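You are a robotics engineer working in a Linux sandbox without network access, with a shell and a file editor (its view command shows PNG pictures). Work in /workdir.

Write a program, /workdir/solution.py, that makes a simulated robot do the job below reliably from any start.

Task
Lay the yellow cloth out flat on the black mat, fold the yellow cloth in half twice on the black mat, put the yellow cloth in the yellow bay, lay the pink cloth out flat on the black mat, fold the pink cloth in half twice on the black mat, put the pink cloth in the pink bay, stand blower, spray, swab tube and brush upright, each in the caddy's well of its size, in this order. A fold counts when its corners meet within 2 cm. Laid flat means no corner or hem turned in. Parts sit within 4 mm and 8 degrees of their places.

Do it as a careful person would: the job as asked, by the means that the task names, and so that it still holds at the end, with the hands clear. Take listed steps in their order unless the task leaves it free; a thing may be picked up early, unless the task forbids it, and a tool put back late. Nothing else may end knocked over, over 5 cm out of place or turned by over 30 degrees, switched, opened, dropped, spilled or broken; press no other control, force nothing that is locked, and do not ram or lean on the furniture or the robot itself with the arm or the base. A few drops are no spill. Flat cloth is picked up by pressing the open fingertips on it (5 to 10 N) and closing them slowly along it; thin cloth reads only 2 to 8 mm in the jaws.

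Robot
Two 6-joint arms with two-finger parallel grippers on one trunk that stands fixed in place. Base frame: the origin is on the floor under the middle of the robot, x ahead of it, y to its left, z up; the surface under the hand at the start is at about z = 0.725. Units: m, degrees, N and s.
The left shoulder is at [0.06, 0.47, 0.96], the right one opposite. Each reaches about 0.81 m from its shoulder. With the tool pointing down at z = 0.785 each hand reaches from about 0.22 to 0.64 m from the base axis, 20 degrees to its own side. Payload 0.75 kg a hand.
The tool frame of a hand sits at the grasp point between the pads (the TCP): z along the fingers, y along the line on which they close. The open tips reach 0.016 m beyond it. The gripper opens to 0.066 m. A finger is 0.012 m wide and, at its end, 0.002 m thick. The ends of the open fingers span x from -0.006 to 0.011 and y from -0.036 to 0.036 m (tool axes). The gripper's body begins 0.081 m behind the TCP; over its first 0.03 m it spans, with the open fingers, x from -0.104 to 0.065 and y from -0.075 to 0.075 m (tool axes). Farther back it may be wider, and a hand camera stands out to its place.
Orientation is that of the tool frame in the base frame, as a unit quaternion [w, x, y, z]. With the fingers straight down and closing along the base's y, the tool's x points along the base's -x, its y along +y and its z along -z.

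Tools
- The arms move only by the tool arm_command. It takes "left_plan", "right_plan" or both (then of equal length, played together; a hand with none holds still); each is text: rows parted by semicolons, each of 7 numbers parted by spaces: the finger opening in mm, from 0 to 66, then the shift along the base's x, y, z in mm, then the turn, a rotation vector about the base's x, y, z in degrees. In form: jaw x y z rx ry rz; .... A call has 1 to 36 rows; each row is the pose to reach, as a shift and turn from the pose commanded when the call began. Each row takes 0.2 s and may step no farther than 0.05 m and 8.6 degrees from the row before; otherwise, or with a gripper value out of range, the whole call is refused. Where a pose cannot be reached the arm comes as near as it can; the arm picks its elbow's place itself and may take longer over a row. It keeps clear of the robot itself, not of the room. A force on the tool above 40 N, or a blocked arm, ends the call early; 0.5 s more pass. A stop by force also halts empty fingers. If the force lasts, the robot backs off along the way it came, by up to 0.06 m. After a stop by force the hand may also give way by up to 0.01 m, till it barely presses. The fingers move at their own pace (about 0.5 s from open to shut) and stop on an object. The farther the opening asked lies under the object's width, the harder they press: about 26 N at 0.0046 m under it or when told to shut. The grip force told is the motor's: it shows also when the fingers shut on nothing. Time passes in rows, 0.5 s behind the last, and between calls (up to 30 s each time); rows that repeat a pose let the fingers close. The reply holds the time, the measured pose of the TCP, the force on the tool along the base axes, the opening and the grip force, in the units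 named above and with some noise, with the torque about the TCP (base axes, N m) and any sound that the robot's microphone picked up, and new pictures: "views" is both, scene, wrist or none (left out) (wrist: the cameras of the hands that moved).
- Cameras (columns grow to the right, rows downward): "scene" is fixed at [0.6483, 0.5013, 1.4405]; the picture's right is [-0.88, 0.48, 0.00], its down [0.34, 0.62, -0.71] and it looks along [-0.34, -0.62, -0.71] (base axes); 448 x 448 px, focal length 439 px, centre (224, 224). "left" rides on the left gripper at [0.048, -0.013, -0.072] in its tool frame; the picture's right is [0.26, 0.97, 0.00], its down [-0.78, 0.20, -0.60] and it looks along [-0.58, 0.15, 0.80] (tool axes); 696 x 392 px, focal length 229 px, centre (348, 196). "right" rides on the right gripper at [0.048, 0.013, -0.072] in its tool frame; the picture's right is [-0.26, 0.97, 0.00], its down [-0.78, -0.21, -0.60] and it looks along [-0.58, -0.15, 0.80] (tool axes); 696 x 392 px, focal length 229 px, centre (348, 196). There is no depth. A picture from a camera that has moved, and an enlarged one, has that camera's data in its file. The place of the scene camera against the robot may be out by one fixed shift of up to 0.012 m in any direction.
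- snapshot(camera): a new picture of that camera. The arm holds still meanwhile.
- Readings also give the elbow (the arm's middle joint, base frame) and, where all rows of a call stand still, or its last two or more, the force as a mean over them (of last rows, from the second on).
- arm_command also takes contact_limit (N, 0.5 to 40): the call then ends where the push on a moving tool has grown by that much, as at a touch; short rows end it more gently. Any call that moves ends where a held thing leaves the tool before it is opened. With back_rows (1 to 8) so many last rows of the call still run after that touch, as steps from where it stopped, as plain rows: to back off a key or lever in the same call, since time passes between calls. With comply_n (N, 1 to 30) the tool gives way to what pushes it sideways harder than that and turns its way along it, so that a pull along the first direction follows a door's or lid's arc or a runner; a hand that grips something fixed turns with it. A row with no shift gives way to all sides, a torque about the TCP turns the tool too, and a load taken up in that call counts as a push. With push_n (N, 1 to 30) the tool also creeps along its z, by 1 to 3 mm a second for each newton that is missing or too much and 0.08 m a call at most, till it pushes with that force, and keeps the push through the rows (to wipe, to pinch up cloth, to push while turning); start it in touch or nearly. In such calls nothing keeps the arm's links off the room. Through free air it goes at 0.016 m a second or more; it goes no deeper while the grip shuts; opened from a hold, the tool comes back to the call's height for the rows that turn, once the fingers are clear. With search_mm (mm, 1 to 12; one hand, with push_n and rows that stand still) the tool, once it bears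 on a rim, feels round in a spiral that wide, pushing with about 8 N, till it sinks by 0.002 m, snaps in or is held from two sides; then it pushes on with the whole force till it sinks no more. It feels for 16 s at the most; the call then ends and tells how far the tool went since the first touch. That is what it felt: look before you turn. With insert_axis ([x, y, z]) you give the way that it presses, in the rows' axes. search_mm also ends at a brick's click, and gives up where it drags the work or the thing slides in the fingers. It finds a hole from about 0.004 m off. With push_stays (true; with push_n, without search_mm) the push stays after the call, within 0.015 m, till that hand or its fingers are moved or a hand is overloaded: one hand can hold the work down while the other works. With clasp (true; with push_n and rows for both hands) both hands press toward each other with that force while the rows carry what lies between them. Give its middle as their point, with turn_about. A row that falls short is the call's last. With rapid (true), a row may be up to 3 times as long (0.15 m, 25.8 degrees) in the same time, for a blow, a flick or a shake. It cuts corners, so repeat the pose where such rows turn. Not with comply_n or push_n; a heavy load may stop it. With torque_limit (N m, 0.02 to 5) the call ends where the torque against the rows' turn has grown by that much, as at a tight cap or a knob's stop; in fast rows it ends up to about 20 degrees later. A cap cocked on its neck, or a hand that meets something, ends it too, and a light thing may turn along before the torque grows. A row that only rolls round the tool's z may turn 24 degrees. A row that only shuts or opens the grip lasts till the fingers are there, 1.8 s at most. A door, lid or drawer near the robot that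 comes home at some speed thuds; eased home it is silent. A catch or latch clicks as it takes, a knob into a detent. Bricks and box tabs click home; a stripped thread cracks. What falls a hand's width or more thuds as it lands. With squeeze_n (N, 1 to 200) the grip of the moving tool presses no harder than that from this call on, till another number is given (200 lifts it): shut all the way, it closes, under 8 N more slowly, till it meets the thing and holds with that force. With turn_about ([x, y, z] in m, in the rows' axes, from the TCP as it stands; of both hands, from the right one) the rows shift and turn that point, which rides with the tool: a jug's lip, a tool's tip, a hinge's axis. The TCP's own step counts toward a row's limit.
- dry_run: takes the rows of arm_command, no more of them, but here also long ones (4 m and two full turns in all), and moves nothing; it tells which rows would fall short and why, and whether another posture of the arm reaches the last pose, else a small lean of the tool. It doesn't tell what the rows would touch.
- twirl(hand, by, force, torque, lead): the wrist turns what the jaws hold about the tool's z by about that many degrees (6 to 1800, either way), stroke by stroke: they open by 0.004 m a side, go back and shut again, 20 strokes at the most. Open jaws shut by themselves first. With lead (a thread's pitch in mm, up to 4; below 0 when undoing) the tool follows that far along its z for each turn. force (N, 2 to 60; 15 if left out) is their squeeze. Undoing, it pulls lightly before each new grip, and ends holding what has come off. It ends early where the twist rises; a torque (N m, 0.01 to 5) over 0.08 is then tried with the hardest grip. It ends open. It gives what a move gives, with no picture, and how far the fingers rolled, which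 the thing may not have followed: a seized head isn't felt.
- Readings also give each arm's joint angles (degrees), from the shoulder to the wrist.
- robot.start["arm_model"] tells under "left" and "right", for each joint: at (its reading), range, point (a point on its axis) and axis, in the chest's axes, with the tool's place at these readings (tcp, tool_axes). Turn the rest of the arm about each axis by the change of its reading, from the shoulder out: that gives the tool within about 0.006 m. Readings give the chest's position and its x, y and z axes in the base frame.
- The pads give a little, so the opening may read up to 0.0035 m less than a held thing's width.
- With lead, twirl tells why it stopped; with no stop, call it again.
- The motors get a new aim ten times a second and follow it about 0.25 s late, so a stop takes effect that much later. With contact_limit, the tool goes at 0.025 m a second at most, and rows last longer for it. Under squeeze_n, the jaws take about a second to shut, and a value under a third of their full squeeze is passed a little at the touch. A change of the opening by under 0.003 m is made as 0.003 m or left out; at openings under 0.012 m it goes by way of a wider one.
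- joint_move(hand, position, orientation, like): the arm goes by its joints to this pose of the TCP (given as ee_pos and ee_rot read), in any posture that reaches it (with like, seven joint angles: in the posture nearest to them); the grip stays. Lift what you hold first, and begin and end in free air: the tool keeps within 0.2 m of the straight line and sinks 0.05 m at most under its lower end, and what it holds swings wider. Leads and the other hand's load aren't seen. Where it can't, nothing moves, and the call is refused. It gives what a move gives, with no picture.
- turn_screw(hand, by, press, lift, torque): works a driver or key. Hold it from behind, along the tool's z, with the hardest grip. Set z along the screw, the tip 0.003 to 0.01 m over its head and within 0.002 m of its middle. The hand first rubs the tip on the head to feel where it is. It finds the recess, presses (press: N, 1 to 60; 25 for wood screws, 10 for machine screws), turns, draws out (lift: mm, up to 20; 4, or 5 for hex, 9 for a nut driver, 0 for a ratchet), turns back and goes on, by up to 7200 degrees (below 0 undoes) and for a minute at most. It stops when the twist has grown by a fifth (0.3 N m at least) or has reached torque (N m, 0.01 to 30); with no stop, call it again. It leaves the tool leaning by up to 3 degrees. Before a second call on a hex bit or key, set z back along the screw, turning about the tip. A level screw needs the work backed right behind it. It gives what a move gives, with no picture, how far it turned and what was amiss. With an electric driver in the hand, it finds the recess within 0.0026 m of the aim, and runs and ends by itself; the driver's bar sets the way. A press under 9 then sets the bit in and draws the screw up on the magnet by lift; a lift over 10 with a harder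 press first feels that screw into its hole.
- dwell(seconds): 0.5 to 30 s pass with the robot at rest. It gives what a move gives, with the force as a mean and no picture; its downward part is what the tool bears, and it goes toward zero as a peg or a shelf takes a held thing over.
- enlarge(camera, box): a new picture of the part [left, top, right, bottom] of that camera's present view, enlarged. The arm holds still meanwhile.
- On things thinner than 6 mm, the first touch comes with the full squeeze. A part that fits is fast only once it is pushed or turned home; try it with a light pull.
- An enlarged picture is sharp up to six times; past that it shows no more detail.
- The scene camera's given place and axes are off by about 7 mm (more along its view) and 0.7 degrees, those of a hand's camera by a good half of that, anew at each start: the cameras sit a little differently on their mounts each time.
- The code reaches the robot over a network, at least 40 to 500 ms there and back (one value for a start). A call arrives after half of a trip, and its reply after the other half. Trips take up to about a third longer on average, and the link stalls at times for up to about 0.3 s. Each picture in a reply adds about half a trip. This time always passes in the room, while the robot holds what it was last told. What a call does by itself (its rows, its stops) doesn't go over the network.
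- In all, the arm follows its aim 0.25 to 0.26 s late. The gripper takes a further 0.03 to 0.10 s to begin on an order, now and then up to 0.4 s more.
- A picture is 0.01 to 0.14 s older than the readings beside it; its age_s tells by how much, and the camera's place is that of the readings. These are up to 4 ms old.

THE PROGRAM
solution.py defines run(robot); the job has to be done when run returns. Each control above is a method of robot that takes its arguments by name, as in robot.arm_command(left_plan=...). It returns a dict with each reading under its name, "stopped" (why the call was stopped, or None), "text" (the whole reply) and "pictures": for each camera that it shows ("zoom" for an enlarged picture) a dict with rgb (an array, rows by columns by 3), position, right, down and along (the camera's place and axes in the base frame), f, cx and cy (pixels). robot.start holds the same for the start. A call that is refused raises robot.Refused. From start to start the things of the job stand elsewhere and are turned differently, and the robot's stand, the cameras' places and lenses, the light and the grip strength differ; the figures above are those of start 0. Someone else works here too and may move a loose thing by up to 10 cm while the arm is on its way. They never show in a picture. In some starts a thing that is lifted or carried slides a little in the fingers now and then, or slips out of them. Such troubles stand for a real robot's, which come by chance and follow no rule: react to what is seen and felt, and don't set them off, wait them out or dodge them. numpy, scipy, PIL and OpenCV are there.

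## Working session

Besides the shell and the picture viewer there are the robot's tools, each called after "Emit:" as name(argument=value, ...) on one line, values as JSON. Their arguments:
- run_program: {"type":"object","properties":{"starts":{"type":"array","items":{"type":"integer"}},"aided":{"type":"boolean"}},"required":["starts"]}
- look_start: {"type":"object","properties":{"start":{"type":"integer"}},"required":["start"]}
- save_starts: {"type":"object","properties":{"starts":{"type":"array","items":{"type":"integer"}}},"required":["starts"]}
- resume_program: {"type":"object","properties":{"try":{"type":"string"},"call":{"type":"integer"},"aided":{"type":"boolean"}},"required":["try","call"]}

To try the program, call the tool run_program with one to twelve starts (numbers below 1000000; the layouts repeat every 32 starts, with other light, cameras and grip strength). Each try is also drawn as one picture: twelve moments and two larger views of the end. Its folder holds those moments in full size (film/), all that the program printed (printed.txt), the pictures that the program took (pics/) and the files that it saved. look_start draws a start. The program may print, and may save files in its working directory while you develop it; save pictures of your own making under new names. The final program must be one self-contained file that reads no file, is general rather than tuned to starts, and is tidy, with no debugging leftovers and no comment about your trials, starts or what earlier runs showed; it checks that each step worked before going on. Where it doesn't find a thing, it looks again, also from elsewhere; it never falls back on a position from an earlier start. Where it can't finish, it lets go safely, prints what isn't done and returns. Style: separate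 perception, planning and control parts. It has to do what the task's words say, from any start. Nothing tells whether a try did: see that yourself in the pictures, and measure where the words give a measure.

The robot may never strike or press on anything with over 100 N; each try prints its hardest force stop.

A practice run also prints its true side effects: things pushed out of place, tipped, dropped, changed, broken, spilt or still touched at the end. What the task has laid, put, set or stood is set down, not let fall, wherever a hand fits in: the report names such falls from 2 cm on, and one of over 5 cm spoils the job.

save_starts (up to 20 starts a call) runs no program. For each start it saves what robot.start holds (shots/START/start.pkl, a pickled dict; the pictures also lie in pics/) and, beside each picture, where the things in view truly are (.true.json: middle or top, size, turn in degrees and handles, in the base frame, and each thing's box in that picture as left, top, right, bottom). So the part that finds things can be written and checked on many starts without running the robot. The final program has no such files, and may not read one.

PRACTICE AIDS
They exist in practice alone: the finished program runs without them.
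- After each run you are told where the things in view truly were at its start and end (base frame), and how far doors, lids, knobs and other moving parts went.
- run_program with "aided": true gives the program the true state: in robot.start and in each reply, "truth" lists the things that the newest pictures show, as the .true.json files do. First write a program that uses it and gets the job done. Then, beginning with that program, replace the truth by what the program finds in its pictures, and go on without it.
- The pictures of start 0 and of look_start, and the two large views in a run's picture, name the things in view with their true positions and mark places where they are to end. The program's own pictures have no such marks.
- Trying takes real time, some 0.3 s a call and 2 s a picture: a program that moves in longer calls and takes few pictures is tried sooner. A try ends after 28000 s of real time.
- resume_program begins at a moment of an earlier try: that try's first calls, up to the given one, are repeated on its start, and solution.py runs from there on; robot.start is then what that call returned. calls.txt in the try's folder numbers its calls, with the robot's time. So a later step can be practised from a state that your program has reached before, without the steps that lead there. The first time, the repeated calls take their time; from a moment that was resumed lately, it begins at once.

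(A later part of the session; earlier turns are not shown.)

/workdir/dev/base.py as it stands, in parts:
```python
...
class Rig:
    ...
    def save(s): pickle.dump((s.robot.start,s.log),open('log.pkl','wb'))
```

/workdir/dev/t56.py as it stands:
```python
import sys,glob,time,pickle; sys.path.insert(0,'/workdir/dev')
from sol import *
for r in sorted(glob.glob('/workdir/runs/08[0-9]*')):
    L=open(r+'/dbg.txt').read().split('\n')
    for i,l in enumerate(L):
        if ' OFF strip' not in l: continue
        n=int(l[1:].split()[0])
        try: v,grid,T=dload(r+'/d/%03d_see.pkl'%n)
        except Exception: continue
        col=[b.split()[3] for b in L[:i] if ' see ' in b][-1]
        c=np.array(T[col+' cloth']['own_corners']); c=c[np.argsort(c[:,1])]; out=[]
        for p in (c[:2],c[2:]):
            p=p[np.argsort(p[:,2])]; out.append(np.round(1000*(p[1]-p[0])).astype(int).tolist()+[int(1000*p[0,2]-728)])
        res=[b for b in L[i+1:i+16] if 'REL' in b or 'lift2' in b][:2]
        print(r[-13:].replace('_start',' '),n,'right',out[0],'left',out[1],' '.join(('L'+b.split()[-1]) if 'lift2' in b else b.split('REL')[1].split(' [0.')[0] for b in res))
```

Emit:
run_program(starts=[1400,1401,1402,1403,1404,1405,1406,1407,1408,1409,1410,1411], aided=true)

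```text
start 1400: the program ran to its end; ended at 530 s after 274 calls; force stops 0; side effects: none; picture: runs/089_start1400/film.png
truly, at the start (base frame, m): yellow cloth middle [0.483, 0.14, 0.74], its own corners [[0.381, 0.099, 0.726], [0.451, 0.147, 0.726], [0.557, 0.076, 0.727], [0.478, 0.23, 0.727]], 29% lying open; black mat top [0.45, -0.1, 0.727], turned -90.0 degrees; yellow bay top [0.396, -0.37, 0.729], turned -90.0 degrees; pink cloth middle [0.42, 0.263, 0.741], its own corners [[0.429, 0.337, 0.726], [0.504, 0.282, 0.726], [0.403, 0.32, 0.729], [0.329, 0.294, 0.726]], 27% lying open; pink bay top [0.564, -0.37, 0.729], turned -90.0 degrees; air blower middle [0.734, -0.514, 0.777], turned 102.0 degrees; screen spray middle [0.416, -0.557, 0.777], turned -119.0 degrees; swab tube middle [0.325, -0.594, 0.764], turned -63.0 degrees; dusting brush middle [0.556, -0.551, 0.769], turned -80.0 degrees; cleaning caddy middle [0.48, -0.396, 0.739], turned -90.0 degrees
truly, at the end (base frame, m): yellow cloth middle [0.394, -0.351, 0.735], its own corners [[0.324, -0.294, 0.732], [0.339, -0.288, 0.732], [0.335, -0.288, 0.73], [0.344, -0.29, 0.73]], 27% lying open; black mat top [0.45, -0.1, 0.727], turned -90.0 degrees; yellow bay top [0.396, -0.37, 0.729], turned -90.0 degrees; pink cloth middle [0.532, 0.033, 0.73], its own corners [[0.621, -0.002, 0.727], [0.641, -0.093, 0.738], [0.394, -0.056, 0.73], [0.416, 0.141, 0.734]], 74% lying open; air blower middle [0.734, -0.514, 0.777], turned 102.0 degrees; screen spray middle [0.416, -0.557, 0.777], turned -119.0 degrees; swab tube middle [0.325, -0.594, 0.764], turned -63.0 degrees; dusting brush middle [0.556, -0.551, 0.769], turned -80.0 degrees; cleaning caddy middle [0.48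, -0.396, 0.739], turned -90.0 degrees

start 1401: the program ran to its end; ended at 538 s after 306 calls; force stops 0; side effects: none; picture: runs/089_start1401/film.png
truly, at the start (base frame, m): yellow cloth middle [0.433, 0.09, 0.74], its own corners [[0.331, 0.049, 0.726], [0.401, 0.097, 0.726], [0.507, 0.026, 0.727], [0.428, 0.18, 0.727]], 29% lying open; black mat top [0.4, -0.15, 0.727], turned -90.0 degrees; yellow bay top [0.346, -0.42, 0.729], turned -90.0 degrees; pink cloth middle [0.37, 0.213, 0.741], its own corners [[0.379, 0.287, 0.726], [0.454, 0.232, 0.726], [0.353, 0.27, 0.729], [0.279, 0.244, 0.726]], 27% lying open; pink bay top [0.514, -0.42, 0.729], turned -90.0 degrees; air blower middle [0.379, -0.613, 0.777], turned -175.0 degrees; screen spray middle [0.281, -0.601, 0.777], turned -171.0 degrees; swab tube middle [0.545, -0.667, 0.764], turned -171.0 degrees; dusting brush middle [0.53, -0.607, 0.769], turned -101.0 degrees; cleaning caddy middle [0.43, -0.446, 0.739], turned -90.0 degrees
truly, at the end (base frame, m): yellow cloth middle [0.329, -0.078, 0.733], its own corners [[0.275, 0.001, 0.731], [0.256, -0.168, 0.728], [0.278, 0.0, 0.739], [0.271, -0.001, 0.73]], 32% lying open; black mat top [0.4, -0.15, 0.727], turned -90.0 degrees; yellow bay top [0.346, -0.42, 0.729], turned -90.0 degrees; pink cloth middle [0.37, 0.215, 0.74], its own corners [[0.379, 0.288, 0.726], [0.458, 0.23, 0.726], [0.35, 0.272, 0.729], [0.28, 0.245, 0.726]], 28% lying open; pink bay top [0.514, -0.42, 0.729], turned -90.0 degrees; air blower middle [0.379, -0.613, 0.777], turned -175.0 degrees; screen spray middle [0.281, -0.601, 0.777], turned -171.0 degrees; swab tube middle [0.545, -0.667, 0.764], turned -171.0 degrees; dusting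 brush middle [0.53, -0.607, 0.769], turned -101.0 degrees; array drive middle [0.315, 0.451, 0.783], turned -90.0 degrees; array drive middle [0.315, 0.423, 0.783], turned -90.0 degrees; memory module middle [0.434, 0.491, 0.748], turned -90.0 degrees; drive rack middle [0.315, 0.465, 0.74], turned -90.0 degrees; card rack middle [0.49, 0.45, 0.738], turned -90.0 degrees; array chassis middle [0.465, 0.7, 0.799], turned -90.0 degrees

start 1402: the program ran to its end; ended at 539 s after 283 calls; force stops 0; side effects: none; picture: runs/089_start1402/film.png
truly, at the start (base frame, m): yellow cloth middle [0.433, 0.14, 0.74], its own corners [[0.331, 0.099, 0.726], [0.401, 0.147, 0.726], [0.507, 0.076, 0.727], [0.428, 0.23, 0.727]], 29% lying open; black mat top [0.4, -0.1, 0.727], turned -90.0 degrees; yellow bay top [0.346, -0.37, 0.729], turned -90.0 degrees; pink cloth middle [0.37, 0.263, 0.741], its own corners [[0.379, 0.337, 0.726], [0.454, 0.282, 0.726], [0.353, 0.32, 0.729], [0.279, 0.294, 0.726]], 27% lying open; pink bay top [0.514, -0.37, 0.729], turned -90.0 degrees; air blower middle [0.312, -0.579, 0.777], turned 167.0 degrees; screen spray middle [0.654, -0.439, 0.777], turned 162.0 degrees; swab tube middle [0.257, -0.563, 0.764], turned -165.0 degrees; dusting brush middle [0.362, -0.581, 0.769], turned -86.0 degrees; cleaning caddy middle [0.43, -0.396, 0.739], turned -90.0 degrees
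truly, at the end (base frame, m): yellow cloth middle [0.409, -0.076, 0.729], its own corners [[0.526, -0.21, 0.729], [0.28, -0.197, 0.729], [0.288, 0.059, 0.728], [0.538, 0.041, 0.732]], 97% lying open; black mat top [0.4, -0.1, 0.727], turned -90.0 degrees; yellow bay top [0.346, -0.37, 0.729], turned -90.0 degrees; pink cloth middle [0.37, 0.263, 0.741], its own corners [[0.379, 0.337, 0.726], [0.458, 0.281, 0.726], [0.355, 0.323, 0.73], [0.279, 0.294, 0.726]], 27% lying open; air blower middle [0.312, -0.579, 0.777], turned 167.0 degrees; screen spray middle [0.654, -0.439, 0.777], turned 162.0 degrees; swab tube middle [0.257, -0.563, 0.764], turned -165.0 degrees; dusting brush middle [0.362, -0.581, 0.769], turned -86.0 degrees; cleaning caddy middle [0.43, -0.396, 0.739], turned -90.0 degrees; card rack middle [0.49, 0.5, 0.738], turned -90.0 degrees

start 1403: the program ran to its end; ended at 540 s after 332 calls; force stops 0; side effects: none; picture: runs/089_start1403/film.png
truly, at the start (base frame, m): yellow cloth middle [0.483, 0.14, 0.74], its own corners [[0.381, 0.099, 0.726], [0.451, 0.147, 0.726], [0.557, 0.076, 0.727], [0.478, 0.23, 0.727]], 29% lying open; black mat top [0.45, -0.1, 0.727], turned -90.0 degrees; yellow bay top [0.396, -0.37, 0.729], turned -90.0 degrees; pink cloth middle [0.42, 0.264, 0.741], its own corners [[0.429, 0.337, 0.726], [0.504, 0.282, 0.726], [0.403, 0.32, 0.729], [0.329, 0.294, 0.726]], 27% lying open; pink bay top [0.564, -0.37, 0.729], turned -90.0 degrees; air blower middle [0.349, -0.538, 0.777], turned -106.0 degrees; screen spray middle [0.615, -0.543, 0.777], turned -96.0 degrees; swab tube middle [0.438, -0.6, 0.764], turned 103.0 degrees; dusting brush middle [0.531, -0.583, 0.769], turned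 -92.0 degrees; cleaning caddy middle [0.48, -0.395, 0.739], turned -90.0 degrees
truly, at the end (base frame, m): yellow cloth middle [0.449, -0.08, 0.729], its own corners [[0.579, 0.044, 0.738], [0.572, -0.206, 0.728], [0.32, -0.205, 0.728], [0.334, 0.047, 0.74]], 98% lying open; black mat top [0.45, -0.1, 0.727], turned -90.0 degrees; yellow bay top [0.396, -0.37, 0.729], turned -90.0 degrees; pink cloth middle [0.42, 0.264, 0.741], its own corners [[0.429, 0.337, 0.726], [0.504, 0.282, 0.726], [0.403, 0.32, 0.729], [0.329, 0.294, 0.726]], 27% lying open; pink bay top [0.564, -0.37, 0.729], turned -90.0 degrees; air blower middle [0.349, -0.538, 0.777], turned -106.0 degrees; screen spray middle [0.615, -0.543, 0.777], turned -96.0 degrees; swab tube middle [0.438, -0.6, 0.764], turned 103.0 degrees; dusting brush middle [0.531, -0.583, 0.769], turned -92.0 degrees; cleaning caddy middle [0.48, -0.395, 0.739], turned -90.0 degrees; boot stick middle [0.52, 0.458, 0.753], turned -90.0 degrees; cooling fan middle [0.562, 0.461, 0.763], turned -90.0 degrees; memory module middle [0.484, 0.459, 0.748], turned -90.0 degrees; dust filter middle [0.6, 0.5, 0.761], turned -90.0 degrees; card rack middle [0.54, 0.5, 0.738], turned -90.0 degrees; array drive middle [0.365, 0.473, 0.783], turned -90.0 degrees

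start 1404: the program ran to its end; ended at 501 s after 298 calls; force stops 0; side effects: none; picture: runs/089_start1404/film.png
truly, at the start (base frame, m): yellow cloth middle [0.483, 0.14, 0.74], its own corners [[0.381, 0.099, 0.726], [0.451, 0.147, 0.726], [0.557, 0.076, 0.727], [0.478, 0.23, 0.727]], 29% lying open; black mat top [0.45, -0.1, 0.727], turned -90.0 degrees; yellow bay top [0.396, -0.37, 0.729], turned -90.0 degrees; pink cloth middle [0.42, 0.263, 0.741], its own corners [[0.429, 0.337, 0.726], [0.504, 0.282, 0.726], [0.403, 0.32, 0.729], [0.329, 0.294, 0.726]], 27% lying open; pink bay top [0.564, -0.37, 0.729], turned -90.0 degrees; air blower middle [0.356, -0.563, 0.777], turned -53.0 degrees; screen spray middle [0.431, -0.568, 0.777], turned -119.0 degrees; swab tube middle [0.59, -0.553, 0.764], turned 88.0 degrees; dusting brush middle [0.652, -0.55, 0.769], turned -124.0 degrees; cleaning caddy middle [0.48, -0.396, 0.739], turned -90.0 degrees
truly, at the end (base frame, m): yellow cloth middle [0.394, -0.351, 0.734], its own corners [[0.34, -0.288, 0.746], [0.343, -0.294, 0.753], [0.341, -0.29, 0.73], [0.339, -0.288, 0.73]], 26% lying open; black mat top [0.45, -0.1, 0.727], turned -90.0 degrees; yellow bay top [0.396, -0.37, 0.729], turned -90.0 degrees; pink cloth middle [0.457, -0.098, 0.729], its own corners [[0.322, 0.016, 0.728], [0.345, -0.22, 0.748], [0.598, -0.207, 0.732], [0.566, 0.039, 0.729]], 96% lying open; pink bay top [0.564, -0.37, 0.729], turned -90.0 degrees; air blower middle [0.356, -0.563, 0.777], turned -53.0 degrees; screen spray middle [0.431, -0.568, 0.777], turned -119.0 degrees; swab tube middle [0.59, -0.553, 0.764], turned 88.0 degrees; dusting brush middle [0.652, -0.55, 0.769], turned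 -124.0 degrees; cleaning caddy middle [0.48, -0.396, 0.739], turned -90.0 degrees; boot stick middle [0.52, 0.458, 0.753], turned -90.0 degrees; cooling fan middle [0.562, 0.461, 0.763], turned -90.0 degrees; memory module middle [0.484, 0.459, 0.748], turned -90.0 degrees; card rack middle [0.54, 0.5, 0.738], turned -90.0 degrees; dust filter middle [0.6, 0.5, 0.761], turned -90.0 degrees; array drive middle [0.365, 0.473, 0.783], turned -90.0 degrees

start 1405: the program ran to its end; ended at 553 s after 311 calls; force stops 0; side effects: none; picture: runs/089_start1405/film.png
truly, at the start (base frame, m): yellow cloth middle [0.433, 0.09, 0.74], its own corners [[0.331, 0.049, 0.726], [0.401, 0.097, 0.726], [0.507, 0.026, 0.727], [0.428, 0.18, 0.727]], 29% lying open; black mat top [0.4, -0.15, 0.727], turned -90.0 degrees; yellow bay top [0.346, -0.42, 0.729], turned -90.0 degrees; pink cloth middle [0.37, 0.213, 0.741], its own corners [[0.379, 0.287, 0.726], [0.454, 0.232, 0.726], [0.353, 0.27, 0.729], [0.279, 0.244, 0.726]], 27% lying open; pink bay top [0.514, -0.42, 0.729], turned -90.0 degrees; air blower middle [0.282, -0.565, 0.777], turned -90.0 degrees; screen spray middle [0.382, -0.632, 0.777], turned 98.0 degrees; swab tube middle [0.304, -0.615, 0.764], turned -79.0 degrees; dusting brush middle [0.564, -0.601, 0.769], turned -81.0 degrees; cleaning caddy middle [0.43, -0.446, 0.739], turned -90.0 degrees
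truly, at the end (base frame, m): yellow cloth middle [0.347, -0.401, 0.734], its own corners [[0.293, -0.342, 0.736], [0.3, -0.341, 0.736], [0.283, -0.348, 0.759], [0.292, -0.341, 0.733]], 27% lying open; black mat top [0.4, -0.15, 0.727], turned -90.0 degrees; yellow bay top [0.345, -0.423, 0.729], turned -89.0 degrees; pink cloth middle [0.37, 0.213, 0.741], its own corners [[0.379, 0.287, 0.726], [0.454, 0.232, 0.726], [0.353, 0.27, 0.729], [0.279, 0.244, 0.726]], 27% lying open; pink bay top [0.513, -0.421, 0.729], turned -89.0 degrees; air blower middle [0.282, -0.565, 0.777], turned -90.0 degrees; screen spray middle [0.382, -0.632, 0.777], turned 98.0 degrees; swab tube middle [0.304, -0.615, 0.764], turned -79.0 degrees; dusting brush middle [0.564, -0.601, 0.769], turned -81.0 degrees; cleaning caddy middle [0.429, -0.447, 0.739], turned -89.0 degrees

start 1406: the program ran to its end; ended at 558 s after 319 calls; force stops 0; side effects: none; picture: runs/089_start1406/film.png
truly, at the start (base frame, m): yellow cloth middle [0.483, 0.14, 0.74], its own corners [[0.381, 0.099, 0.726], [0.451, 0.147, 0.726], [0.557, 0.076, 0.727], [0.478, 0.23, 0.727]], 29% lying open; black mat top [0.45, -0.1, 0.727], turned -90.0 degrees; yellow bay top [0.396, -0.37, 0.729], turned -90.0 degrees; pink cloth middle [0.42, 0.264, 0.741], its own corners [[0.429, 0.337, 0.726], [0.504, 0.282, 0.726], [0.403, 0.32, 0.729], [0.329, 0.294, 0.726]], 27% lying open; pink bay top [0.564, -0.37, 0.729], turned -90.0 degrees; air blower middle [0.474, -0.566, 0.777], turned -111.0 degrees; screen spray middle [0.364, -0.559, 0.777], turned 29.0 degrees; swab tube middle [0.632, -0.584, 0.764], turned -65.0 degrees; dusting brush middle [0.577, -0.544, 0.769],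 turned -125.0 degrees; cleaning caddy middle [0.48, -0.395, 0.739], turned -90.0 degrees
truly, at the end (base frame, m): yellow cloth middle [0.444, -0.108, 0.73], its own corners [[0.576, 0.007, 0.729], [0.54, -0.171, 0.74], [0.334, -0.14, 0.732], [0.322, 0.012, 0.728]], 83% lying open; black mat top [0.45, -0.1, 0.727], turned -90.0 degrees; yellow bay top [0.396, -0.37, 0.729], turned -90.0 degrees; pink cloth middle [0.42, 0.264, 0.741], its own corners [[0.429, 0.337, 0.726], [0.504, 0.282, 0.726], [0.403, 0.32, 0.729], [0.329, 0.294, 0.726]], 27% lying open; pink bay top [0.564, -0.37, 0.729], turned -90.0 degrees; air blower middle [0.474, -0.566, 0.777], turned -111.0 degrees; screen spray middle [0.364, -0.559, 0.777], turned 29.0 degrees; swab tube middle [0.632, -0.584, 0.764], turned -65.0 degrees; dusting brush middle [0.577, -0.544, 0.769], turned -125.0 degrees; cleaning caddy middle [0.48, -0.395, 0.739], turned -90.0 degrees

start 1407: the program ran to its end; ended at 543 s after 323 calls; force stops 0; side effects: none; picture: runs/089_start1407/film.png
truly, at the start (base frame, m): yellow cloth middle [0.483, 0.14, 0.74], its own corners [[0.381, 0.099, 0.726], [0.451, 0.147, 0.726], [0.557, 0.076, 0.727], [0.478, 0.23, 0.727]], 29% lying open; black mat top [0.45, -0.1, 0.727], turned -90.0 degrees; yellow bay top [0.396, -0.37, 0.729], turned -90.0 degrees; pink cloth middle [0.42, 0.263, 0.741], its own corners [[0.429, 0.337, 0.726], [0.504, 0.282, 0.726], [0.403, 0.32, 0.729], [0.329, 0.294, 0.726]], 27% lying open; pink bay top [0.564, -0.37, 0.729], turned -90.0 degrees; air blower middle [0.472, -0.577, 0.777], turned 167.0 degrees; screen spray middle [0.381, -0.57, 0.777], turned 168.0 degrees; swab tube middle [0.698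, -0.529, 0.764], turned 138.0 degrees; dusting brush middle [0.583, -0.535, 0.769], turned -87.0 degrees; cleaning caddy middle [0.48, -0.396, 0.739], turned -90.0 degrees
truly, at the end (base frame, m): yellow cloth middle [0.431, -0.086, 0.729], its own corners [[0.309, -0.217, 0.731], [0.558, -0.204, 0.74], [0.556, 0.045, 0.728], [0.305, 0.037, 0.736]], 100% lying open; black mat top [0.45, -0.1, 0.727], turned -90.0 degrees; yellow bay top [0.396, -0.37, 0.729], turned -90.0 degrees; pink cloth middle [0.42, 0.263, 0.741], its own corners [[0.429, 0.337, 0.726], [0.504, 0.282, 0.726], [0.403, 0.32, 0.729], [0.329, 0.294, 0.726]], 27% lying open; pink bay top [0.564, -0.37, 0.729], turned -90.0 degrees; air blower middle [0.472, -0.577, 0.777], turned 167.0 degrees; screen spray middle [0.381, -0.57, 0.777], turned 168.0 degrees; swab tube middle [0.698, -0.529, 0.764], turned 138.0 degrees; dusting brush middle [0.583, -0.535, 0.769], turned -87.0 degrees; cleaning caddy middle [0.48, -0.396, 0.739], turned -90.0 degrees; array drive middle [0.365, 0.501, 0.783], turned -90.0 degrees; array drive middle [0.365, 0.473, 0.783], turned -90.0 degrees; array drive middle [0.365, 0.529, 0.783], turned -90.0 degrees; array drive middle [0.365, 0.557, 0.783], turned -90.0 degrees; drive rack middle [0.365, 0.515, 0.74], turned -90.0 degrees; memory module middle [0.484, 0.459, 0.748], turned -90.0 degrees

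start 1408: the program ran to its end; ended at 523 s after 271 calls; force stops 0; side effects: none; picture: runs/089_start1408/film.png
truly, at the start (base frame, m): yellow cloth middle [0.483, 0.14, 0.74], its own corners [[0.381, 0.099, 0.726], [0.451, 0.147, 0.726], [0.557, 0.076, 0.727], [0.478, 0.23, 0.727]], 29% lying open; black mat top [0.45, -0.1, 0.727], turned -90.0 degrees; yellow bay top [0.396, -0.37, 0.729], turned -90.0 degrees; pink cloth middle [0.42, 0.264, 0.741], its own corners [[0.429, 0.337, 0.726], [0.504, 0.282, 0.726], [0.403, 0.32, 0.729], [0.329, 0.294, 0.726]], 27% lying open; pink bay top [0.564, -0.37, 0.729], turned -90.0 degrees; air blower middle [0.353, -0.566, 0.777], turned 75.0 degrees; screen spray middle [0.422, -0.589, 0.777], turned 162.0 degrees; swab tube middle [0.586, -0.548, 0.764], turned 168.0 degrees; dusting brush middle [0.493, -0.572, 0.769], turned -78.0 degrees; cleaning caddy middle [0.48, -0.395, 0.739], turned -90.0 degrees
truly, at the end (base frame, m): yellow cloth middle [0.605, -0.015, 0.736], its own corners [[0.478, -0.061, 0.73], [0.666, 0.012, 0.756], [0.562, 0.04, 0.733], [0.547, -0.104, 0.728]], 40% lying open; black mat top [0.45, -0.1, 0.727], turned -90.0 degrees; yellow bay top [0.396, -0.37, 0.729], turned -90.0 degrees; pink cloth middle [0.42, 0.263, 0.741], its own corners [[0.429, 0.337, 0.726], [0.506, 0.282, 0.726], [0.403, 0.32, 0.729], [0.329, 0.294, 0.726]], 27% lying open; pink bay top [0.564, -0.37, 0.729], turned -90.0 degrees; air blower middle [0.353, -0.566, 0.777], turned 75.0 degrees; screen spray middle [0.422, -0.589, 0.777], turned 162.0 degrees; swab tube middle [0.586, -0.548, 0.764], turned 168.0 degrees; dusting brush middle [0.493, -0.572, 0.769], turned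 -78.0 degrees; cleaning caddy middle [0.48, -0.395, 0.739], turned -90.0 degrees; card rack middle [0.54, 0.5, 0.738], turned -90.0 degrees

start 1409: the program ran to its end; ended at 501 s after 234 calls; force stops 0; side effects: none; picture: runs/089_start1409/film.png
truly, at the start (base frame, m): yellow cloth middle [0.483, 0.14, 0.74], its own corners [[0.381, 0.099, 0.726], [0.451, 0.147, 0.726], [0.557, 0.076, 0.727], [0.478, 0.23, 0.727]], 29% lying open; black mat top [0.45, -0.1, 0.727], turned -90.0 degrees; yellow bay top [0.396, -0.37, 0.729], turned -90.0 degrees; pink cloth middle [0.42, 0.264, 0.741], its own corners [[0.429, 0.337, 0.726], [0.504, 0.282, 0.726], [0.403, 0.32, 0.729], [0.329, 0.294, 0.726]], 27% lying open; pink bay top [0.564, -0.37, 0.729], turned -90.0 degrees; air blower middle [0.328, -0.587, 0.777], turned 1.0 degrees; screen spray middle [0.409, -0.572, 0.777], turned 152.0 degrees; swab tube middle [0.717, -0.471, 0.764], turned -161.0 degrees; dusting brush middle [0.51, -0.543, 0.769], turned -119.0 degrees; cleaning caddy middle [0.48, -0.395, 0.739], turned -90.0 degrees
truly, at the end (base frame, m): yellow cloth middle [0.39, 0.002, 0.731], its own corners [[0.332, 0.056, 0.74], [0.336, 0.061, 0.746], [0.332, 0.07, 0.731], [0.333, 0.064, 0.73]], 27% lying open; black mat top [0.45, -0.1, 0.727], turned -90.0 degrees; yellow bay top [0.396, -0.37, 0.729], turned -90.0 degrees; pink cloth middle [0.42, 0.264, 0.741], its own corners [[0.429, 0.337, 0.726], [0.504, 0.282, 0.726], [0.403, 0.32, 0.729], [0.329, 0.294, 0.726]], 27% lying open; pink bay top [0.564, -0.37, 0.729], turned -90.0 degrees; air blower middle [0.328, -0.587, 0.777], turned 1.0 degrees; screen spray middle [0.409, -0.572, 0.777], turned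 152.0 degrees; swab tube middle [0.717, -0.471, 0.764], turned -161.0 degrees; dusting brush middle [0.51, -0.543, 0.769], turned -119.0 degrees; memory module middle [0.484, 0.459, 0.748], turned -90.0 degrees; controller card middle [0.518, 0.538, 0.76], turned -90.0 degrees; memory module middle [0.484, 0.541, 0.748], turned -90.0 degrees; boot stick middle [0.52, 0.458, 0.753], turned -90.0 degrees; cooling fan middle [0.562, 0.461, 0.763], turned -90.0 degrees; cooling fan middle [0.562, 0.539, 0.763], turned -90.0 degrees; card rack middle [0.54, 0.5, 0.738], turned -90.0 degrees

start 1410: the program ran to its end; ended at 537 s after 315 calls; force stops 0; side effects: none; picture: runs/089_start1410/film.png
truly, at the start (base frame, m): yellow cloth middle [0.483, 0.14, 0.74], its own corners [[0.381, 0.099, 0.726], [0.451, 0.147, 0.726], [0.557, 0.076, 0.727], [0.478, 0.23, 0.727]], 29% lying open; black mat top [0.45, -0.1, 0.727], turned -90.0 degrees; yellow bay top [0.396, -0.37, 0.729], turned -90.0 degrees; pink cloth middle [0.42, 0.264, 0.741], its own corners [[0.429, 0.337, 0.726], [0.504, 0.282, 0.726], [0.403, 0.32, 0.729], [0.329, 0.294, 0.726]], 27% lying open; pink bay top [0.564, -0.37, 0.729], turned -90.0 degrees; air blower middle [0.284, -0.579, 0.777], turned 137.0 degrees; screen spray middle [0.378, -0.569, 0.777], turned 165.0 degrees; swab tube middle [0.73, -0.476, 0.764], turned 42.0 degrees; dusting brush middle [0.448, -0.547, 0.769], turned -101.0 degrees; cleaning caddy middle [0.48, -0.395, 0.739], turned -90.0 degrees
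truly, at the end (base frame, m): yellow cloth middle [0.445, -0.083, 0.73], its own corners [[0.323, -0.216, 0.733], [0.32, 0.037, 0.729], [0.569, 0.047, 0.73], [0.571, -0.201, 0.736]], 97% lying open; black mat top [0.45, -0.1, 0.727], turned -90.0 degrees; yellow bay top [0.396, -0.37, 0.729], turned -90.0 degrees; pink cloth middle [0.42, 0.264, 0.741], its own corners [[0.429, 0.337, 0.726], [0.506, 0.282, 0.726], [0.403, 0.321, 0.729], [0.329, 0.294, 0.726]], 27% lying open; air blower middle [0.284, -0.579, 0.777], turned 137.0 degrees; screen spray middle [0.378, -0.569, 0.777], turned 165.0 degrees; swab tube middle [0.73, -0.476, 0.764], turned 42.0 degrees; dusting brush middle [0.448, -0.547, 0.769], turned -101.0 degrees; cleaning caddy middle [0.48, -0.395, 0.739], turned -90.0 degrees; boot stick middle [0.52, 0.458, 0.753], turned -90.0 degrees; cooling fan middle [0.562, 0.461, 0.763], turned -90.0 degrees; memory module middle [0.484, 0.459, 0.748], turned -90.0 degrees; dust filter middle [0.6, 0.5, 0.761], turned -90.0 degrees; card rack middle [0.54, 0.5, 0.738], turned -90.0 degrees; array drive middle [0.365, 0.473, 0.783], turned -90.0 degrees; array drive middle [0.365, 0.501, 0.783], turned -90.0 degrees

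start 1411: the program ran to its end; ended at 520 s after 315 calls; force stops 0; side effects: none; picture: runs/089_start1411/film.png
truly, at the start (base frame, m): yellow cloth middle [0.483, 0.14, 0.74], its own corners [[0.381, 0.099, 0.726], [0.451, 0.147, 0.726], [0.557, 0.076, 0.727], [0.478, 0.23, 0.727]], 29% lying open; black mat top [0.45, -0.1, 0.727], turned -90.0 degrees; yellow bay top [0.396, -0.37, 0.729], turned -90.0 degrees; pink cloth middle [0.42, 0.264, 0.741], its own corners [[0.429, 0.337, 0.726], [0.504, 0.282, 0.726], [0.403, 0.32, 0.729], [0.329, 0.294, 0.726]], 27% lying open; pink bay top [0.564, -0.37, 0.729], turned -90.0 degrees; air blower middle [0.331, -0.576, 0.777], turned 41.0 degrees; screen spray middle [0.593, -0.548, 0.777], turned -101.0 degrees; swab tube middle [0.405, -0.57, 0.764], turned -145.0 degrees; dusting brush middle [0.66, -0.549, 0.769], turned -128.0 degrees; cleaning caddy middle [0.48, -0.395, 0.739], turned -90.0 degrees
truly, at the end (base frame, m): yellow cloth middle [0.393, -0.366, 0.734], its own corners [[0.336, -0.307, 0.749], [0.342, -0.294, 0.734], [0.336, -0.301, 0.731], [0.338, -0.307, 0.73]], 27% lying open; black mat top [0.45, -0.1, 0.727], turned -90.0 degrees; yellow bay top [0.396, -0.37, 0.729], turned -90.0 degrees; pink cloth middle [0.461, -0.095, 0.73], its own corners [[0.325, 0.016, 0.73], [0.351, -0.196, 0.748], [0.587, -0.159, 0.738], [0.579, 0.033, 0.73]], 85% lying open; pink bay top [0.564, -0.37, 0.729], turned -90.0 degrees; air blower middle [0.331, -0.576, 0.777], turned 41.0 degrees; screen spray middle [0.593, -0.548, 0.777], turned -101.0 degrees; swab tube middle [0.405, -0.57, 0.764], turned -145.0 degrees; dusting brush middle [0.66, -0.549, 0.769], turned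 -128.0 degrees; cleaning caddy middle [0.48, -0.395, 0.739], turned -90.0 degrees; array drive middle [0.365, 0.501, 0.783], turned -90.0 degrees; array drive middle [0.365, 0.473, 0.783], turned -90.0 degrees; array drive middle [0.365, 0.529, 0.783], turned -90.0 degrees; array drive middle [0.365, 0.557, 0.783], turned -90.0 degrees; drive rack middle [0.365, 0.515, 0.74], turned -90.0 degrees; memory module middle [0.484, 0.459, 0.748], turned -90.0 degrees
```

```bash
cd /workdir; cp -r src dev/src_089; python3 dev/tr.py 089; grep -h "strip \[" runs/089*/dbg.txt | cut -c1-200
```

```text
1400  44:y28>R(3.7,8.0) 67:y50>R(2.1,2.0) 87:y71>H(1.6,2.5) 112:y96i2/10 125:y96i=8>FOLD1(3.0,2.2) 152:y49[[-2,1,1],[12,-2,1]]>L0.00 REL14/17 187:y26 REL17/18 200:y26 REL15/17 REL32/33 REL23/24 REL20/20 240:p27>D(2.0) 257:p45>R(2.1,4.5) UNFINISHED
1401  44:y28>R(3.2,3.6) 68:y42>R(2.9,3.6) 90:y37>R(3.6,3.4)!left 113:y36>R(3.2,4.0) 133:y40>D(4.0) 148:y37>R(2.5,4.0) 168:y67>R(2.3,2.7) 189:y79>H(2.5,2.3) 216:y96i0/12 227:y98i=10>FOLD1(2.3,2.7) 249:y50[[0,-1,2],[-4,-6,2]]>L0.80 270:y50[[0,0,0],[-4,-7,1]]>L0.67 REL167/168 UNFINISHED
1402  44:y28>D(2.0) 60:y42>R(2.7,2.7) 82:y48>Rmiss 96:y49>R(3.5,4.5)!left 115:y46>R(2.5,2.7) 137:y69>H(2.4,2.5) 157:y93i=7>FOLD1(2.0,2.2) 185:y51[[-1,0,4],[-3,-3,4]]>L0.60 REL160/161 218:y33[[-2,-3,4],[11,12,2]] 220:y33[[-2,-3,4],[11,12,2]]>R(3.4,3.4)!left 240:y41>R(2.9,2.1) 259:y46>H(3.1,2.9) UNFINISHED
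1403  44:y28>R(3.4,6.8) 67:y59>R(1.6,1.6) 86:y97>H(1.8,2.4) 111:y98i=5>FOLD1(2.8,2.6) 138:y52[[0,0,0],[0,-1,8]]>L1.00 165:y51[[0,0,0],[1,-4,11]]>L0.80 185:y51[[0,0,0],[4,-6,7]]>L0.40 REL168/168 222:y33[[-3,-3,1],[8,6,5]] 224:y33[[-3,-3,1],[8,6,5]]>R(2.4,4.0) 245:y66>H(1.8,2.6)!left 266:y54>R(2.6,3.0) 289:y55>R(2.8,3.4) 309:y60>H(2.6,2.0) UNFINISHED
1404  44:y28>R(3.9,3.5) 66:y37>R(2.0,3.1) 85:y82>H(2.0,2.3) 108:y95i0/9 121:y98i=6>FOLD1(2.7,2.3) 141:y50[[-5,2,2],[0,0,0]]>L0.00 REL22/26 176:y25 REL19/23 REL28/31 REL11/20 REL7/24 219:p27>D(6.2) 234:p41[[40,9,1],[-5,-41,4]]>R(2.0,8.6) 255:p62>R(2.7,5.1) 274:p64>H(2.0,2.3) UNFINISHED
1405  44:y28>R(6.0,3.6) 67:y46>R(3.6,2.0) 86:y32>H(2.2,2.2) 112:y70i0/85,1/57,1/61,0/16,1/10 153:y70i0/81,1/58,0/17=84>H(1.0,9.0) 180:y85i1/34,0/30,1/26 207:y97i0/15 216:y98i=9>FOLD1!left(2.2,2.2) 239:y50[[3,1,2],[4,5,15]]>L0.00 REL10/19 269:y26 REL10/17 279:y27 REL10/16 REL34/35 REL21/30 REL18/29 UNFINISHED
1406  44:y28>R(3.6,2.5) 63:y39>R(1.8,1.4) 84:y97>H(2.5,2.2) 108:y98i=8>FOLD1(2.5,2.7) 128:y51[[-3,0,2],[-4,-1,7]]>L0.33 REL152/153 163:y33[[-2,0,2],[4,0,6]] 165:y33[[-2,0,2],[4,0,6]]>R(2.5,2.2) 188:y66>H(2.5,2.3) 214:y73i1/50,1/53,1/11 241:y75i0/17,0/9 258:y76i=57>H(2.7,2.9) 284:y79i1/53,1/49,1/47,0/11 UNFINISHED
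1407  44:y28>R(2.3,3.5)!left 73:y43>R(2.3,3.5) 92:y73>R(2.0,2.3) 110:y83>H(2.3,2.0) 140:y99i0/13 149:y99i=9>FOLD1(2.3,2.3) 173:y51[[-2,2,5],[-4,4,1]]>L0.00 REL3/13 205:y26 REL4/11 REL19/19 REL11/13(2.3) 253:y42>H(2.7,2.7) 276:y75>H(2.0,2.0) 302:y98i0/18,0/12,0/12 UNFINISHED
1408  44:y28>R(5.0,8.4) 67:y35>R(8.0,2.7) 90:y48>R(9.0,2.5) 110:y78>R(2.3,2.5) 132:y77>H(1.9,2.1) 160:y98i=9>FOLD1(2.7,2.3) 185:y50[[-3,-1,2],[-6,-5,3]]>L0.00 REL18/18 220:y27 REL16/17 229:y27 REL15/16 231:y27 REL15/16>R(3.8,3.6) 250:y34[[10,-20,2],[-10,32,12]]>R(4.6,2.1) UNFINISHED
1409  44:y28>R(3.2,2.7) 66:y42>R(2.7,2.4) 88:y46>R(6.5,2.0) 110:y53>R(2.2,3.1) 131:y75>R(2.0,2.6) 149:y83>H(2.0,2.2) 174:y98i=6>FOLD1(2.7,2.0) 197:y50[[-2,4,1],[-6,10,1]]>L0.00 REL26/31 225:y27 REL13/17 234:y27 REL14/18 UNFINISHED
1410  44:y28>R(4.8,3.6) 64:y40>R(2.7,1.8) 87:y30>R(2.7,2.4) 110:y25>D(3.3) 127:y31>R(3.0,3.0) 156:y51>R(2.4,3.9) 177:y53>R!left(1.8,0.0)miss 189:y51>R(2.4,2.7) 207:y56>R(2.1,2.4)!left 228:y50>R(2.1,3.0) 247:y49>R(1.8,2.4) 268:y56>R(2.7,1.8) 289:y93>H(2.1,2.4) UNFINISHED
1411  44:y28>D(1.9) 62:y42>R(2.7,3.0) 81:y76>H(1.9,2.7) 107:y99i0/11,0/10 125:y100i=6>FOLD1(2.7,2.7) 151:y51[[-5,2,1],[-1,3,10]]>L0.00 REL17/27 183:y27 REL12/23 193:y27 REL10/22 REL18/23 REL14/21 223:p27>D(6.1) 237:p45>R(1.9,7.6) 257:p63>R(2.3,2.3) 275:p63>H(2.7,3.0) 296:p84i1/41,1/36 UNFINISHED
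[152 308s] strip [132.8, 259.7, 129.6, 257.1] dent bulge blunt skew margin [2.1, 2.5, 4.6, 0.2, 11.5] short [1.0, 1.4]
[249 453s] strip [128.0, 259.7, 130.0, 256.5] dent bulge blunt skew margin [1.9, 2.1, 4.6, 2.1, 10.3] short [1.5, 5.1]
[270 484s] strip [126.3, 257.2, 131.1, 253.9] dent bulge blunt skew margin [1.7, 3.5, 5.6, 5.0, 12.3] short [1.5, 4.7]
[185 359s] strip [124.7, 264.1, 136.3, 263.1] dent bulge blunt skew margin [2.8, 7.6, 6.4, 1.0, 5.5] short [1.5, 2.6]
[138 231s] strip [130.6, 258.6, 127.7, 260.6] dent bulge blunt skew margin [1.2, 2.8, 4.2, 2.0, 12.3] short [4.2, 1.3]
[165 267s] strip [128.3, 252.9, 129.1, 258.2] dent bulge blunt skew margin [1.2, 3.5, 5.4, 5.8, 18.1] short [6.2, 1.0]
[185 295s] strip [128.5, 255.5, 129.2, 257.6] dent bulge blunt skew margin [1.7, 3.4, 4.9, 3.5, 17.4] short [3.7, 0.5]
[141 247s] strip [127.9, 256.6, 131.6, 261.1] dent bulge blunt skew margin [2.0, 4.8, 6.4, 2.5, 14.3] short [1.0, 1.0]
[239 430s] strip [129.7, 262.0, 127.6, 260.1] dent bulge blunt skew margin [1.1, 2.6, 3.4, 1.1, 9.6] short [1.0, 1.0]
[128 231s] strip [132.3, 256.5, 129.7, 258.8] dent bulge blunt skew margin [2.1, 2.7, 5.5, 0.9, 13.2] short [1.5, 2.5]
[173 291s] strip [129.3, 260.6, 130.5, 263.4] dent bulge blunt skew margin [1.0, 1.4, 5.1, 0.8, 8.7] short [1.0, 1.0]
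[185 362s] strip [128.5, 260.1, 130.4, 259.2] dent bulge blunt skew margin [3.5, 1.9, 6.0, 1.1, 9.3] short [1.6, 1.0]
[197 432s] strip [132.5, 257.9, 128.1, 263.8] dent bulge blunt skew margin [1.7, 2.7, 8.9, 3.6, 11.2] short [1.0, 1.6]
[151 249s] strip [129.8, 263.4, 131.0, 258.5] dent bulge blunt skew margin [1.4, 1.4, 2.2, 0.3, 10.1] short [0.5, 3.7]
```

```bash
cd /workdir; sed -i "s#runs/08\[0-9\]\*#runs/'+sys.argv[1]+'*#" dev/t56.py; python3 dev/t56.py 089; grep -H -E "bay face|STOWED|FETCH|packet" runs/089*/dbg.txt | cut -c15-260
```

```text
089 1400 152 right [-2, 1, 1, 0] left [12, -2, 1, 0] L0.00  [[-11, 1, 0], [-7, 2, 7], [-11, -9, 10]] max 17
089 1401 249 right [0, -1, 2, 6] left [-4, -6, 2, 3] L0.80 L0.67
089 1401 270 right [0, 4, 0, 6] left [-4, -7, 1, 3] L0.67  [[23, 166, 3], [19, 162, 5], [27, 163, 16]] max 168
089 1402 185 right [-1, 0, 4, 0] left [-3, -3, 4, 0] L0.60  [[13, 15, 2], [-2, -3, 6], [-35, -138, 10]] max 161
089 1403 138 right [0, -1, 8, 0] left [3, 6, 0, 0] L1.00 L0.80
089 1403 165 right [1, -4, 11, 0] left [3, 6, 0, 0] L0.80 L0.40
089 1403 185 right [4, -6, 7, 0] left [3, 6, 0, 0] L0.40  [[-2, -5, 1], [16, 9, 5], [-26, -154, 9]] max 168
089 1404 141 right [-18, 3, 0, 0] left [-5, 2, 2, 0] L0.00  [[-4, 3, 2], [-5, 3, 9], [17, -3, 17]] max 26
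089 1405 239 right [4, 5, 15, 1] left [3, 1, 2, 0] L0.00  [[5, 3, 1], [1, 1, 2], [1, -7, 17]] max 19
089 1406 128 right [-4, -1, 7, 0] left [-3, 0, 2, 1] L0.33  [[-3, 0, 2], [-27, -150, 10], [4, -4, 16]] max 153
089 1407 173 right [-4, 4, 1, 0] left [-2, 2, 5, 1] L0.00  [[0, 1, 5], [0, 2, 10], [3, 2, 12]] max 13
089 1408 185 right [-3, -1, 2, 4] left [-6, -5, 3, 0] L0.00  [[-5, -4, 3], [2, -7, 6], [3, 11, 6]] max 18
089 1409 197 right [-6, 10, 1, 3] left [-2, 4, 1, 2] L0.00  [[-2, 6, 2], [7, -7, 19], [22, -4, 19]] max 31
089 1411 151 right [-1, 3, 10, 0] left [-5, 2, 1, 0] L0.00  [[-4, 2, 1], [3, 10, 5], [13, -2, 21]] max 27
1400/dbg.txt:[187 365s] packet [131.7, 131.0, 129.8, 133.8] face ([128.0, 132.5, 129.2, 114.6], [0.2, 19.0]) bad
1400/dbg.txt:[187 365s] OFF packet nl0( -1, 18, 6) nl1(  4,  4, 6) nl2(  0,  5, 0) nl3( 11,  7, 0) [132 131 130 134]
1400/dbg.txt:[200 390s] packet [132.7, 131.3, 128.9, 133.0] face ([128.6, 129.8, 128.4, 129.3], [-0.6, 3.2]) NEAT
1400/dbg.txt:[200 390s] OFF packet nl0( -1, 16, 5) nl1(  4,  4, 6) nl2(  0,  4, 0) nl3( 11,  7, 0) [133 131 129 133]
1400/dbg.txt:[212 415s] bay face [122.6, 111.7, 127.3, 111.9]
1400/dbg.txt:[223 433s] bay face [126.1, 127.3, 128.3, 116.1]
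1400/dbg.txt:[236 454s] bay face [126.2, 122.3, 127.6, 127.8]
1400/dbg.txt:[236 454s] STOWED yellow 0
1402/dbg.txt:[218 410s] packet [143.7, 183.3, 126.6, 189.2] face None bad
1402/dbg.txt:[218 410s] OFF packet nr3(-18, 32, 9) nl0( -8, 15, 0) nl1(-10, 18, 4) nl2(  2,  3, 2) [144 183 127 189]
1403/dbg.txt:[222 345s] packet [133.8, 155.5, 130.0, 194.4] face ([148.3, 134.4, 128.2, 173.6], [-5.0, 29.4]) bad
1403/dbg.txt:[222 345s] OFF packet nr3(-22, 30, 9) nl0(  9,  1, 5) nl1( -1, 10, 1) nl2(  1,  7, 0) [134 155 130 194]
1404/dbg.txt:[176 296s] packet [132.2, 127.5, 137.4, 134.5] face ([120.6, 126.7, 117.5, 130.9], [-16.1, 2.7]) NEAT
1404/dbg.txt:[176 296s] OFF packet nl0(  0,  4, 9) nl1( 19,  9,16) nl2(  5,  7, 0) nl3(  1,  4, 2) [132 128 137 134]
1404/dbg.txt:[192 322s] bay face [119.9, 109.8, 115.0, 113.6]
1404/dbg.txt:[204 338s] bay face [122.9, 122.8, 123.1, 120.8]
1404/dbg.txt:[215 353s] bay face [121.7, 129.5, 133.0, 125.0]
1404/dbg.txt:[215 353s] STOWED yellow 0
1405/dbg.txt:[269 478s] packet [133.1, 130.6, 130.1, 133.2] face ([116.6, 133.4, 133.2, 115.2], [-2.0, 17.6]) bad
1405/dbg.txt:[269 478s] OFF packet nl0(  2,  6, 1) nl1(  6,  3, 1) nl2(  0, 12,14) nl3(  1,  7, 0) [133 131 130 133]
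1405/dbg.txt:[279 496s] packet [133.3, 130.3, 133.6, 133.1] face ([131.0, 132.4, 131.3, 123.4], [-0.7, 9.4]) NEAT
1405/dbg.txt:[279 496s] OFF packet nl0(  5,  5, 2) nl1(  9,  3, 1) nl2(  2, 11,13) nl3(  4,  6, 0) [133 130 134 133]
1405/dbg.txt:[292 522s] bay face [125.8, 121.3, 132.2, 108.1]
1405/dbg.txt:[301 536s] bay face [131.0, 109.8, 128.1, 121.9]
1405/dbg.txt:[311 552s] bay face [132.0, 125.5, 127.6, 121.9]
1405/dbg.txt:[311 552s] STOWED yellow 0
1406/dbg.txt:[163 281s] packet [150.3, 121.6, 131.7, 191.5] face ([143.5, 160.3, 138.0, 173.9], [-0.4, 14.3]) bad
1406/dbg.txt:[163 281s] OFF packet nr1(-22, 36,12) nl0(  5,  1, 9) nl2(  1,  1, 3) nl3(  0,  1, 5) [150 122 132 192]
1407/dbg.txt:[205 335s] packet [132.6, 131.6, 129.8, 131.4] face ([130.3, 128.0, 129.8, 128.0], [0.5, 1.6]) NEAT
1407/dbg.txt:[205 335s] OFF packet nl0(  1,  3,12) nl1(  0,  3,11) nl2(  1,  5, 6) nl3(  2,  7, 2) [133 132 130 131]
1407/dbg.txt:[221 361s] bay face [121.9, 112.0, 129.3, 112.4]
1407/dbg.txt:[233 377s] bay face [130.0, 109.8, 127.7, 135.5]
1407/dbg.txt:[235 378s] FETCH [ 0.399  -0.3732] True
1407/dbg.txt:[251 417s] FETCH None False
1408/dbg.txt:[220 420s] packet [129.4, 130.9, 133.2, 136.2] face ([124.7, 123.0, 126.0, 116.9], [-4.0, 19.5]) bad
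1408/dbg.txt:[220 420s] OFF packet nl0(  4, 14, 0) nl1(  3, 20, 4) nl2(  6,  4, 7) nl3(  0, 17, 2) [129 131 133 136]
1408/dbg.txt:[229 436s] packet [130.5, 130.7, 132.2, 136.8] face ([126.0, 123.1, 126.3, 118.8], [-3.1, 18.1]) bad
1408/dbg.txt:[229 436s] OFF packet nl0(  3, 13, 0) nl1(  1, 18, 4) nl2(  5,  3, 6) nl3( -1, 15, 1) [130 131 132 137]
1409/dbg.txt:[225 484s] packet [132.8, 129.1, 135.4, 133.6] face ([132.2, 120.9, 124.6, 115.7], [-8.0, 17.4]) bad
1409/dbg.txt:[225 484s] OFF packet nl0(  8, 11,14) nl1(  6,  7,17) nl2(  1,  0, 3) nl3(  2,  6, 2) [133 129 135 134]
1409/dbg.txt:[234 501s] packet [132.5, 127.4, 133.0, 132.4] face ([129.6, 120.6, 125.6, 115.3], [-4.4, 16.9]) bad
1409/dbg.txt:[234 501s] OFF packet nl0(  0, 14,12) nl1(  4,  9,18) nl2(  0,  0, 3) nl3(  1,  6, 2) [133 127 133 132]
1411/dbg.txt:[183 294s] packet [128.0, 131.6, 134.5, 133.6] face ([112.5, 113.7, 130.8, 127.2], [0.1, 7.7]) bad
1411/dbg.txt:[183 294s] OFF packet nl0( 10, 15,20) nl1(  6,  3, 4) nl2(  0,  9, 1) nl3(  3, 11, 0) [128 132 134 134]
1411/dbg.txt:[193 310s] packet [128.0, 131.4, 134.2, 134.1] face ([128.2, 128.7, 126.1, 122.7], [-3.4, 10.8]) NEAT
1411/dbg.txt:[193 310s] OFF packet nl0(  9, 12,20) nl1(  6,  3, 4) nl2(  0, 10, 1) nl3(  3, 11, 0) [128 131 134 134]
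1411/dbg.txt:[208 335s] bay face [128.2, 116.5, 128.3, 114.9]
1411/dbg.txt:[219 350s] bay face [130.7, 115.8, 131.8, 131.2]
1411/dbg.txt:[219 350s] STOWED yellow 0
```

```bash
cd /workdir; python3 - <<'EOF'
import glob
from PIL import Image, ImageDraw
fs=sorted(glob.glob('runs/089*/d/*lift2*.png'))
print(len(fs))
W,H=400,300
M=Image.new('RGB',(W*4,H*4))
for i,f in enumerate(fs):
    im=Image.open(f).convert('RGB'); w,h=im.size
    im=im.crop((200,110,480,320+0)).resize((W,H),Image.LANCZOS)
    ImageDraw.Draw(im).text((2,2),f[14:],fill=(255,255,255))
    M.paste(im,(W*(i%4),H*(i//4)))
M.save('view/a.png')
EOF
cat dev/t55.py; for s in 1401 1402 1403 1406 1400 1407; do grep -B5 -A1 "lift2" runs/089_start$s/dbg.txt | grep -E "pressed|shut|closing|lift2" | cut -c1-220; done
```

```text
14
import sys,glob,time,pickle; sys.path.insert(0,'/workdir/dev')
from sol import *
import sol; sol.dbg=lambda *a:None
for r in sorted(glob.glob('/workdir/runs/08[2-9]*')):
    L=open(r+'/dbg.txt').read().split('\n')
    log=None
    for i,l in enumerate(L):
        if ' OFF strip' not in l: continue
        n=int(l[1:].split()[0]); blk=L[i+1:i+14]
        pr=[b for b in blk[:3] if "pressed {'right'" in b]
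        if not pr or any(' see ' in b for b in blk[:blk.index(pr[0])]): continue
        try:
            job,_,T=dload(r+'/ck/%03dsee.pkl'%n); v,grid,_=dload(r+'/d/%03d_see.pkl'%n)
        except Exception as e: continue
        q=Quad(job.silhouette(v,grid,job.colour))
        log=log or {e[0]:e for e in pickle.load(open(r+'/log.pkl','rb'))}
        k=int(pr[0][1:].split()[0]); rig=job.rig; out=[]
        for kk in (k,k+1):
            rig.reading=log[kk][3]; p=rig.pose('right'); w=rig.width('right'); inw=q.inward(0); y=p.R[:,1]*np.sign(p.R[:2,1]@inw)
            outer=p.tip-y*w/2
            out+=['off %5.1f z %4.1f tilt %4.1f lean %3.0f F %4.1f w %4.1f |'%(1000*(outer[:2]-q.rim_at(0))@inw,1000*(outer[2]-MAT_Z),np.degrees(np.arcsin(y[2])),np.degrees(np.arcsin(p.R[2,0])),rig.force('right')[2],1000*w)]
        res=[b for b in L[i+1:i+16] if 'REL' in b or 'lift2' in b][:2]
        res=' '.join(('L'+b.split()[-1]) if 'lift2' in b else 'max'+re.search(r'max (\d+)',b).group(1) for b in res)
        pairs=[b for b in L[i-6:i] if 'PAIRS' in b]
        print(r[-13:].replace('_start',' '),n,'x %.0f'%(1000*p.tip[0]),*out,res)
[256 464s] pressed {'right': ([349, -257, 728], [-0.8, -0.4, 7.4], 33.1)}
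[257 466s] closing error {'right': ([-2.1, 0.3, 0.5], [0.0, 22.0, -1.7])}
[257 466s] shut {'right': ([349, -232, 727], [-1.7, -4.3, 11.4], 3.4)}
[259 468s] lift2 left behind 0.80 0.80
[278 496s] pressed {'right': ([355, -254, 728], [0.4, 0.4, 7.0], 32.7)}
[279 499s] closing error {'right': ([-2.1, 0.8, -0.2], [0.1, 22.0, -1.7])}
[279 499s] shut {'right': ([353, -230, 727], [-2.3, -5.5, 12.6], 7.2)}
[281 500s] lift2 left behind 0.67 0.67
[192 371s] pressed {'right': ([345, -209, 730], [-2.0, -0.4, 9.2], 33.0)}
[193 374s] closing error {'right': ([1.6, 3.9, 3.0], [0.1, 22.0, -1.7])}
[193 374s] shut {'right': ([347, -182, 730], [-0.1, -5.3, 14.8], 2.0)}
[195 376s] lift2 left behind 0.60 0.60
[147 243s] pressed {'right': ([394, -206, 730], [-1.3, 0.7, 8.5], 32.4)}
[148 245s] closing error {'right': ([6.9, -0.7, 2.2], [-0.2, 22.0, -1.7])}
[148 245s] shut {'right': ([398, -186, 729], [-0.3, -6.2, 14.2], 7.6)}
[150 247s] lift2 left behind 1.00 1.00
[171 275s] pressed {'right': ([393, -209, 730], [-0.7, -0.2, 7.9], 32.4)}
[172 278s] closing error {'right': ([-0.6, 7.6, 4.4], [-1.1, 22.0, -1.7])}
[172 278s] shut {'right': ([392, -179, 731], [-0.9, -2.1, 9.3], 1.6)}
[174 280s] lift2 left behind 0.80 0.80
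[191 304s] pressed {'right': ([394, -210, 730], [0.0, -0.6, 7.6], 32.6)}
[192 306s] closing error {'right': ([0.5, 3.0, 2.7], [-0.6, 22.0, -1.7])}
[192 306s] shut {'right': ([394, -185, 730], [-2.3, -4.6, 10.4], 2.4)}
[194 308s] lift2 left behind 0.40 0.40
[135 241s] pressed {'right': ([404, -203, 730], [-3.0, -2.2, 8.2], 33.1)}
[136 243s] closing error {'right': ([5.2, 1.6, 3.1], [-0.8, 22.0, -1.7])}
[136 243s] shut {'right': ([407, -180, 730], [-1.9, -5.2, 10.1], 2.5)}
[138 245s] lift2 left behind 0.33 0.33
[161 322s] pressed {'right': ([395, -205, 729], [-0.4, 0.5, 7.4], 32.8)}
[162 325s] closing error {'right': ([-0.4, 1.6, 2.4], [0.5, 22.0, -1.7])}
[162 325s] shut {'right': ([396, -180, 729], [-3.0, -4.3, 9.9], 6.7)}
[164 327s] lift2 left behind 0.00 0.00
[178 299s] pressed {'right': ([397, -210, 729], [-0.3, -0.2, 9.9], 32.8)}
[179 302s] closing error {'right': ([-0.6, 2.6, 1.8], [0.2, 22.0, -1.7])}
[179 302s] shut {'right': ([397, -186, 729], [-1.1, -4.3, 10.0], 3.9)}
[181 303s] lift2 left behind 0.00 0.00
```

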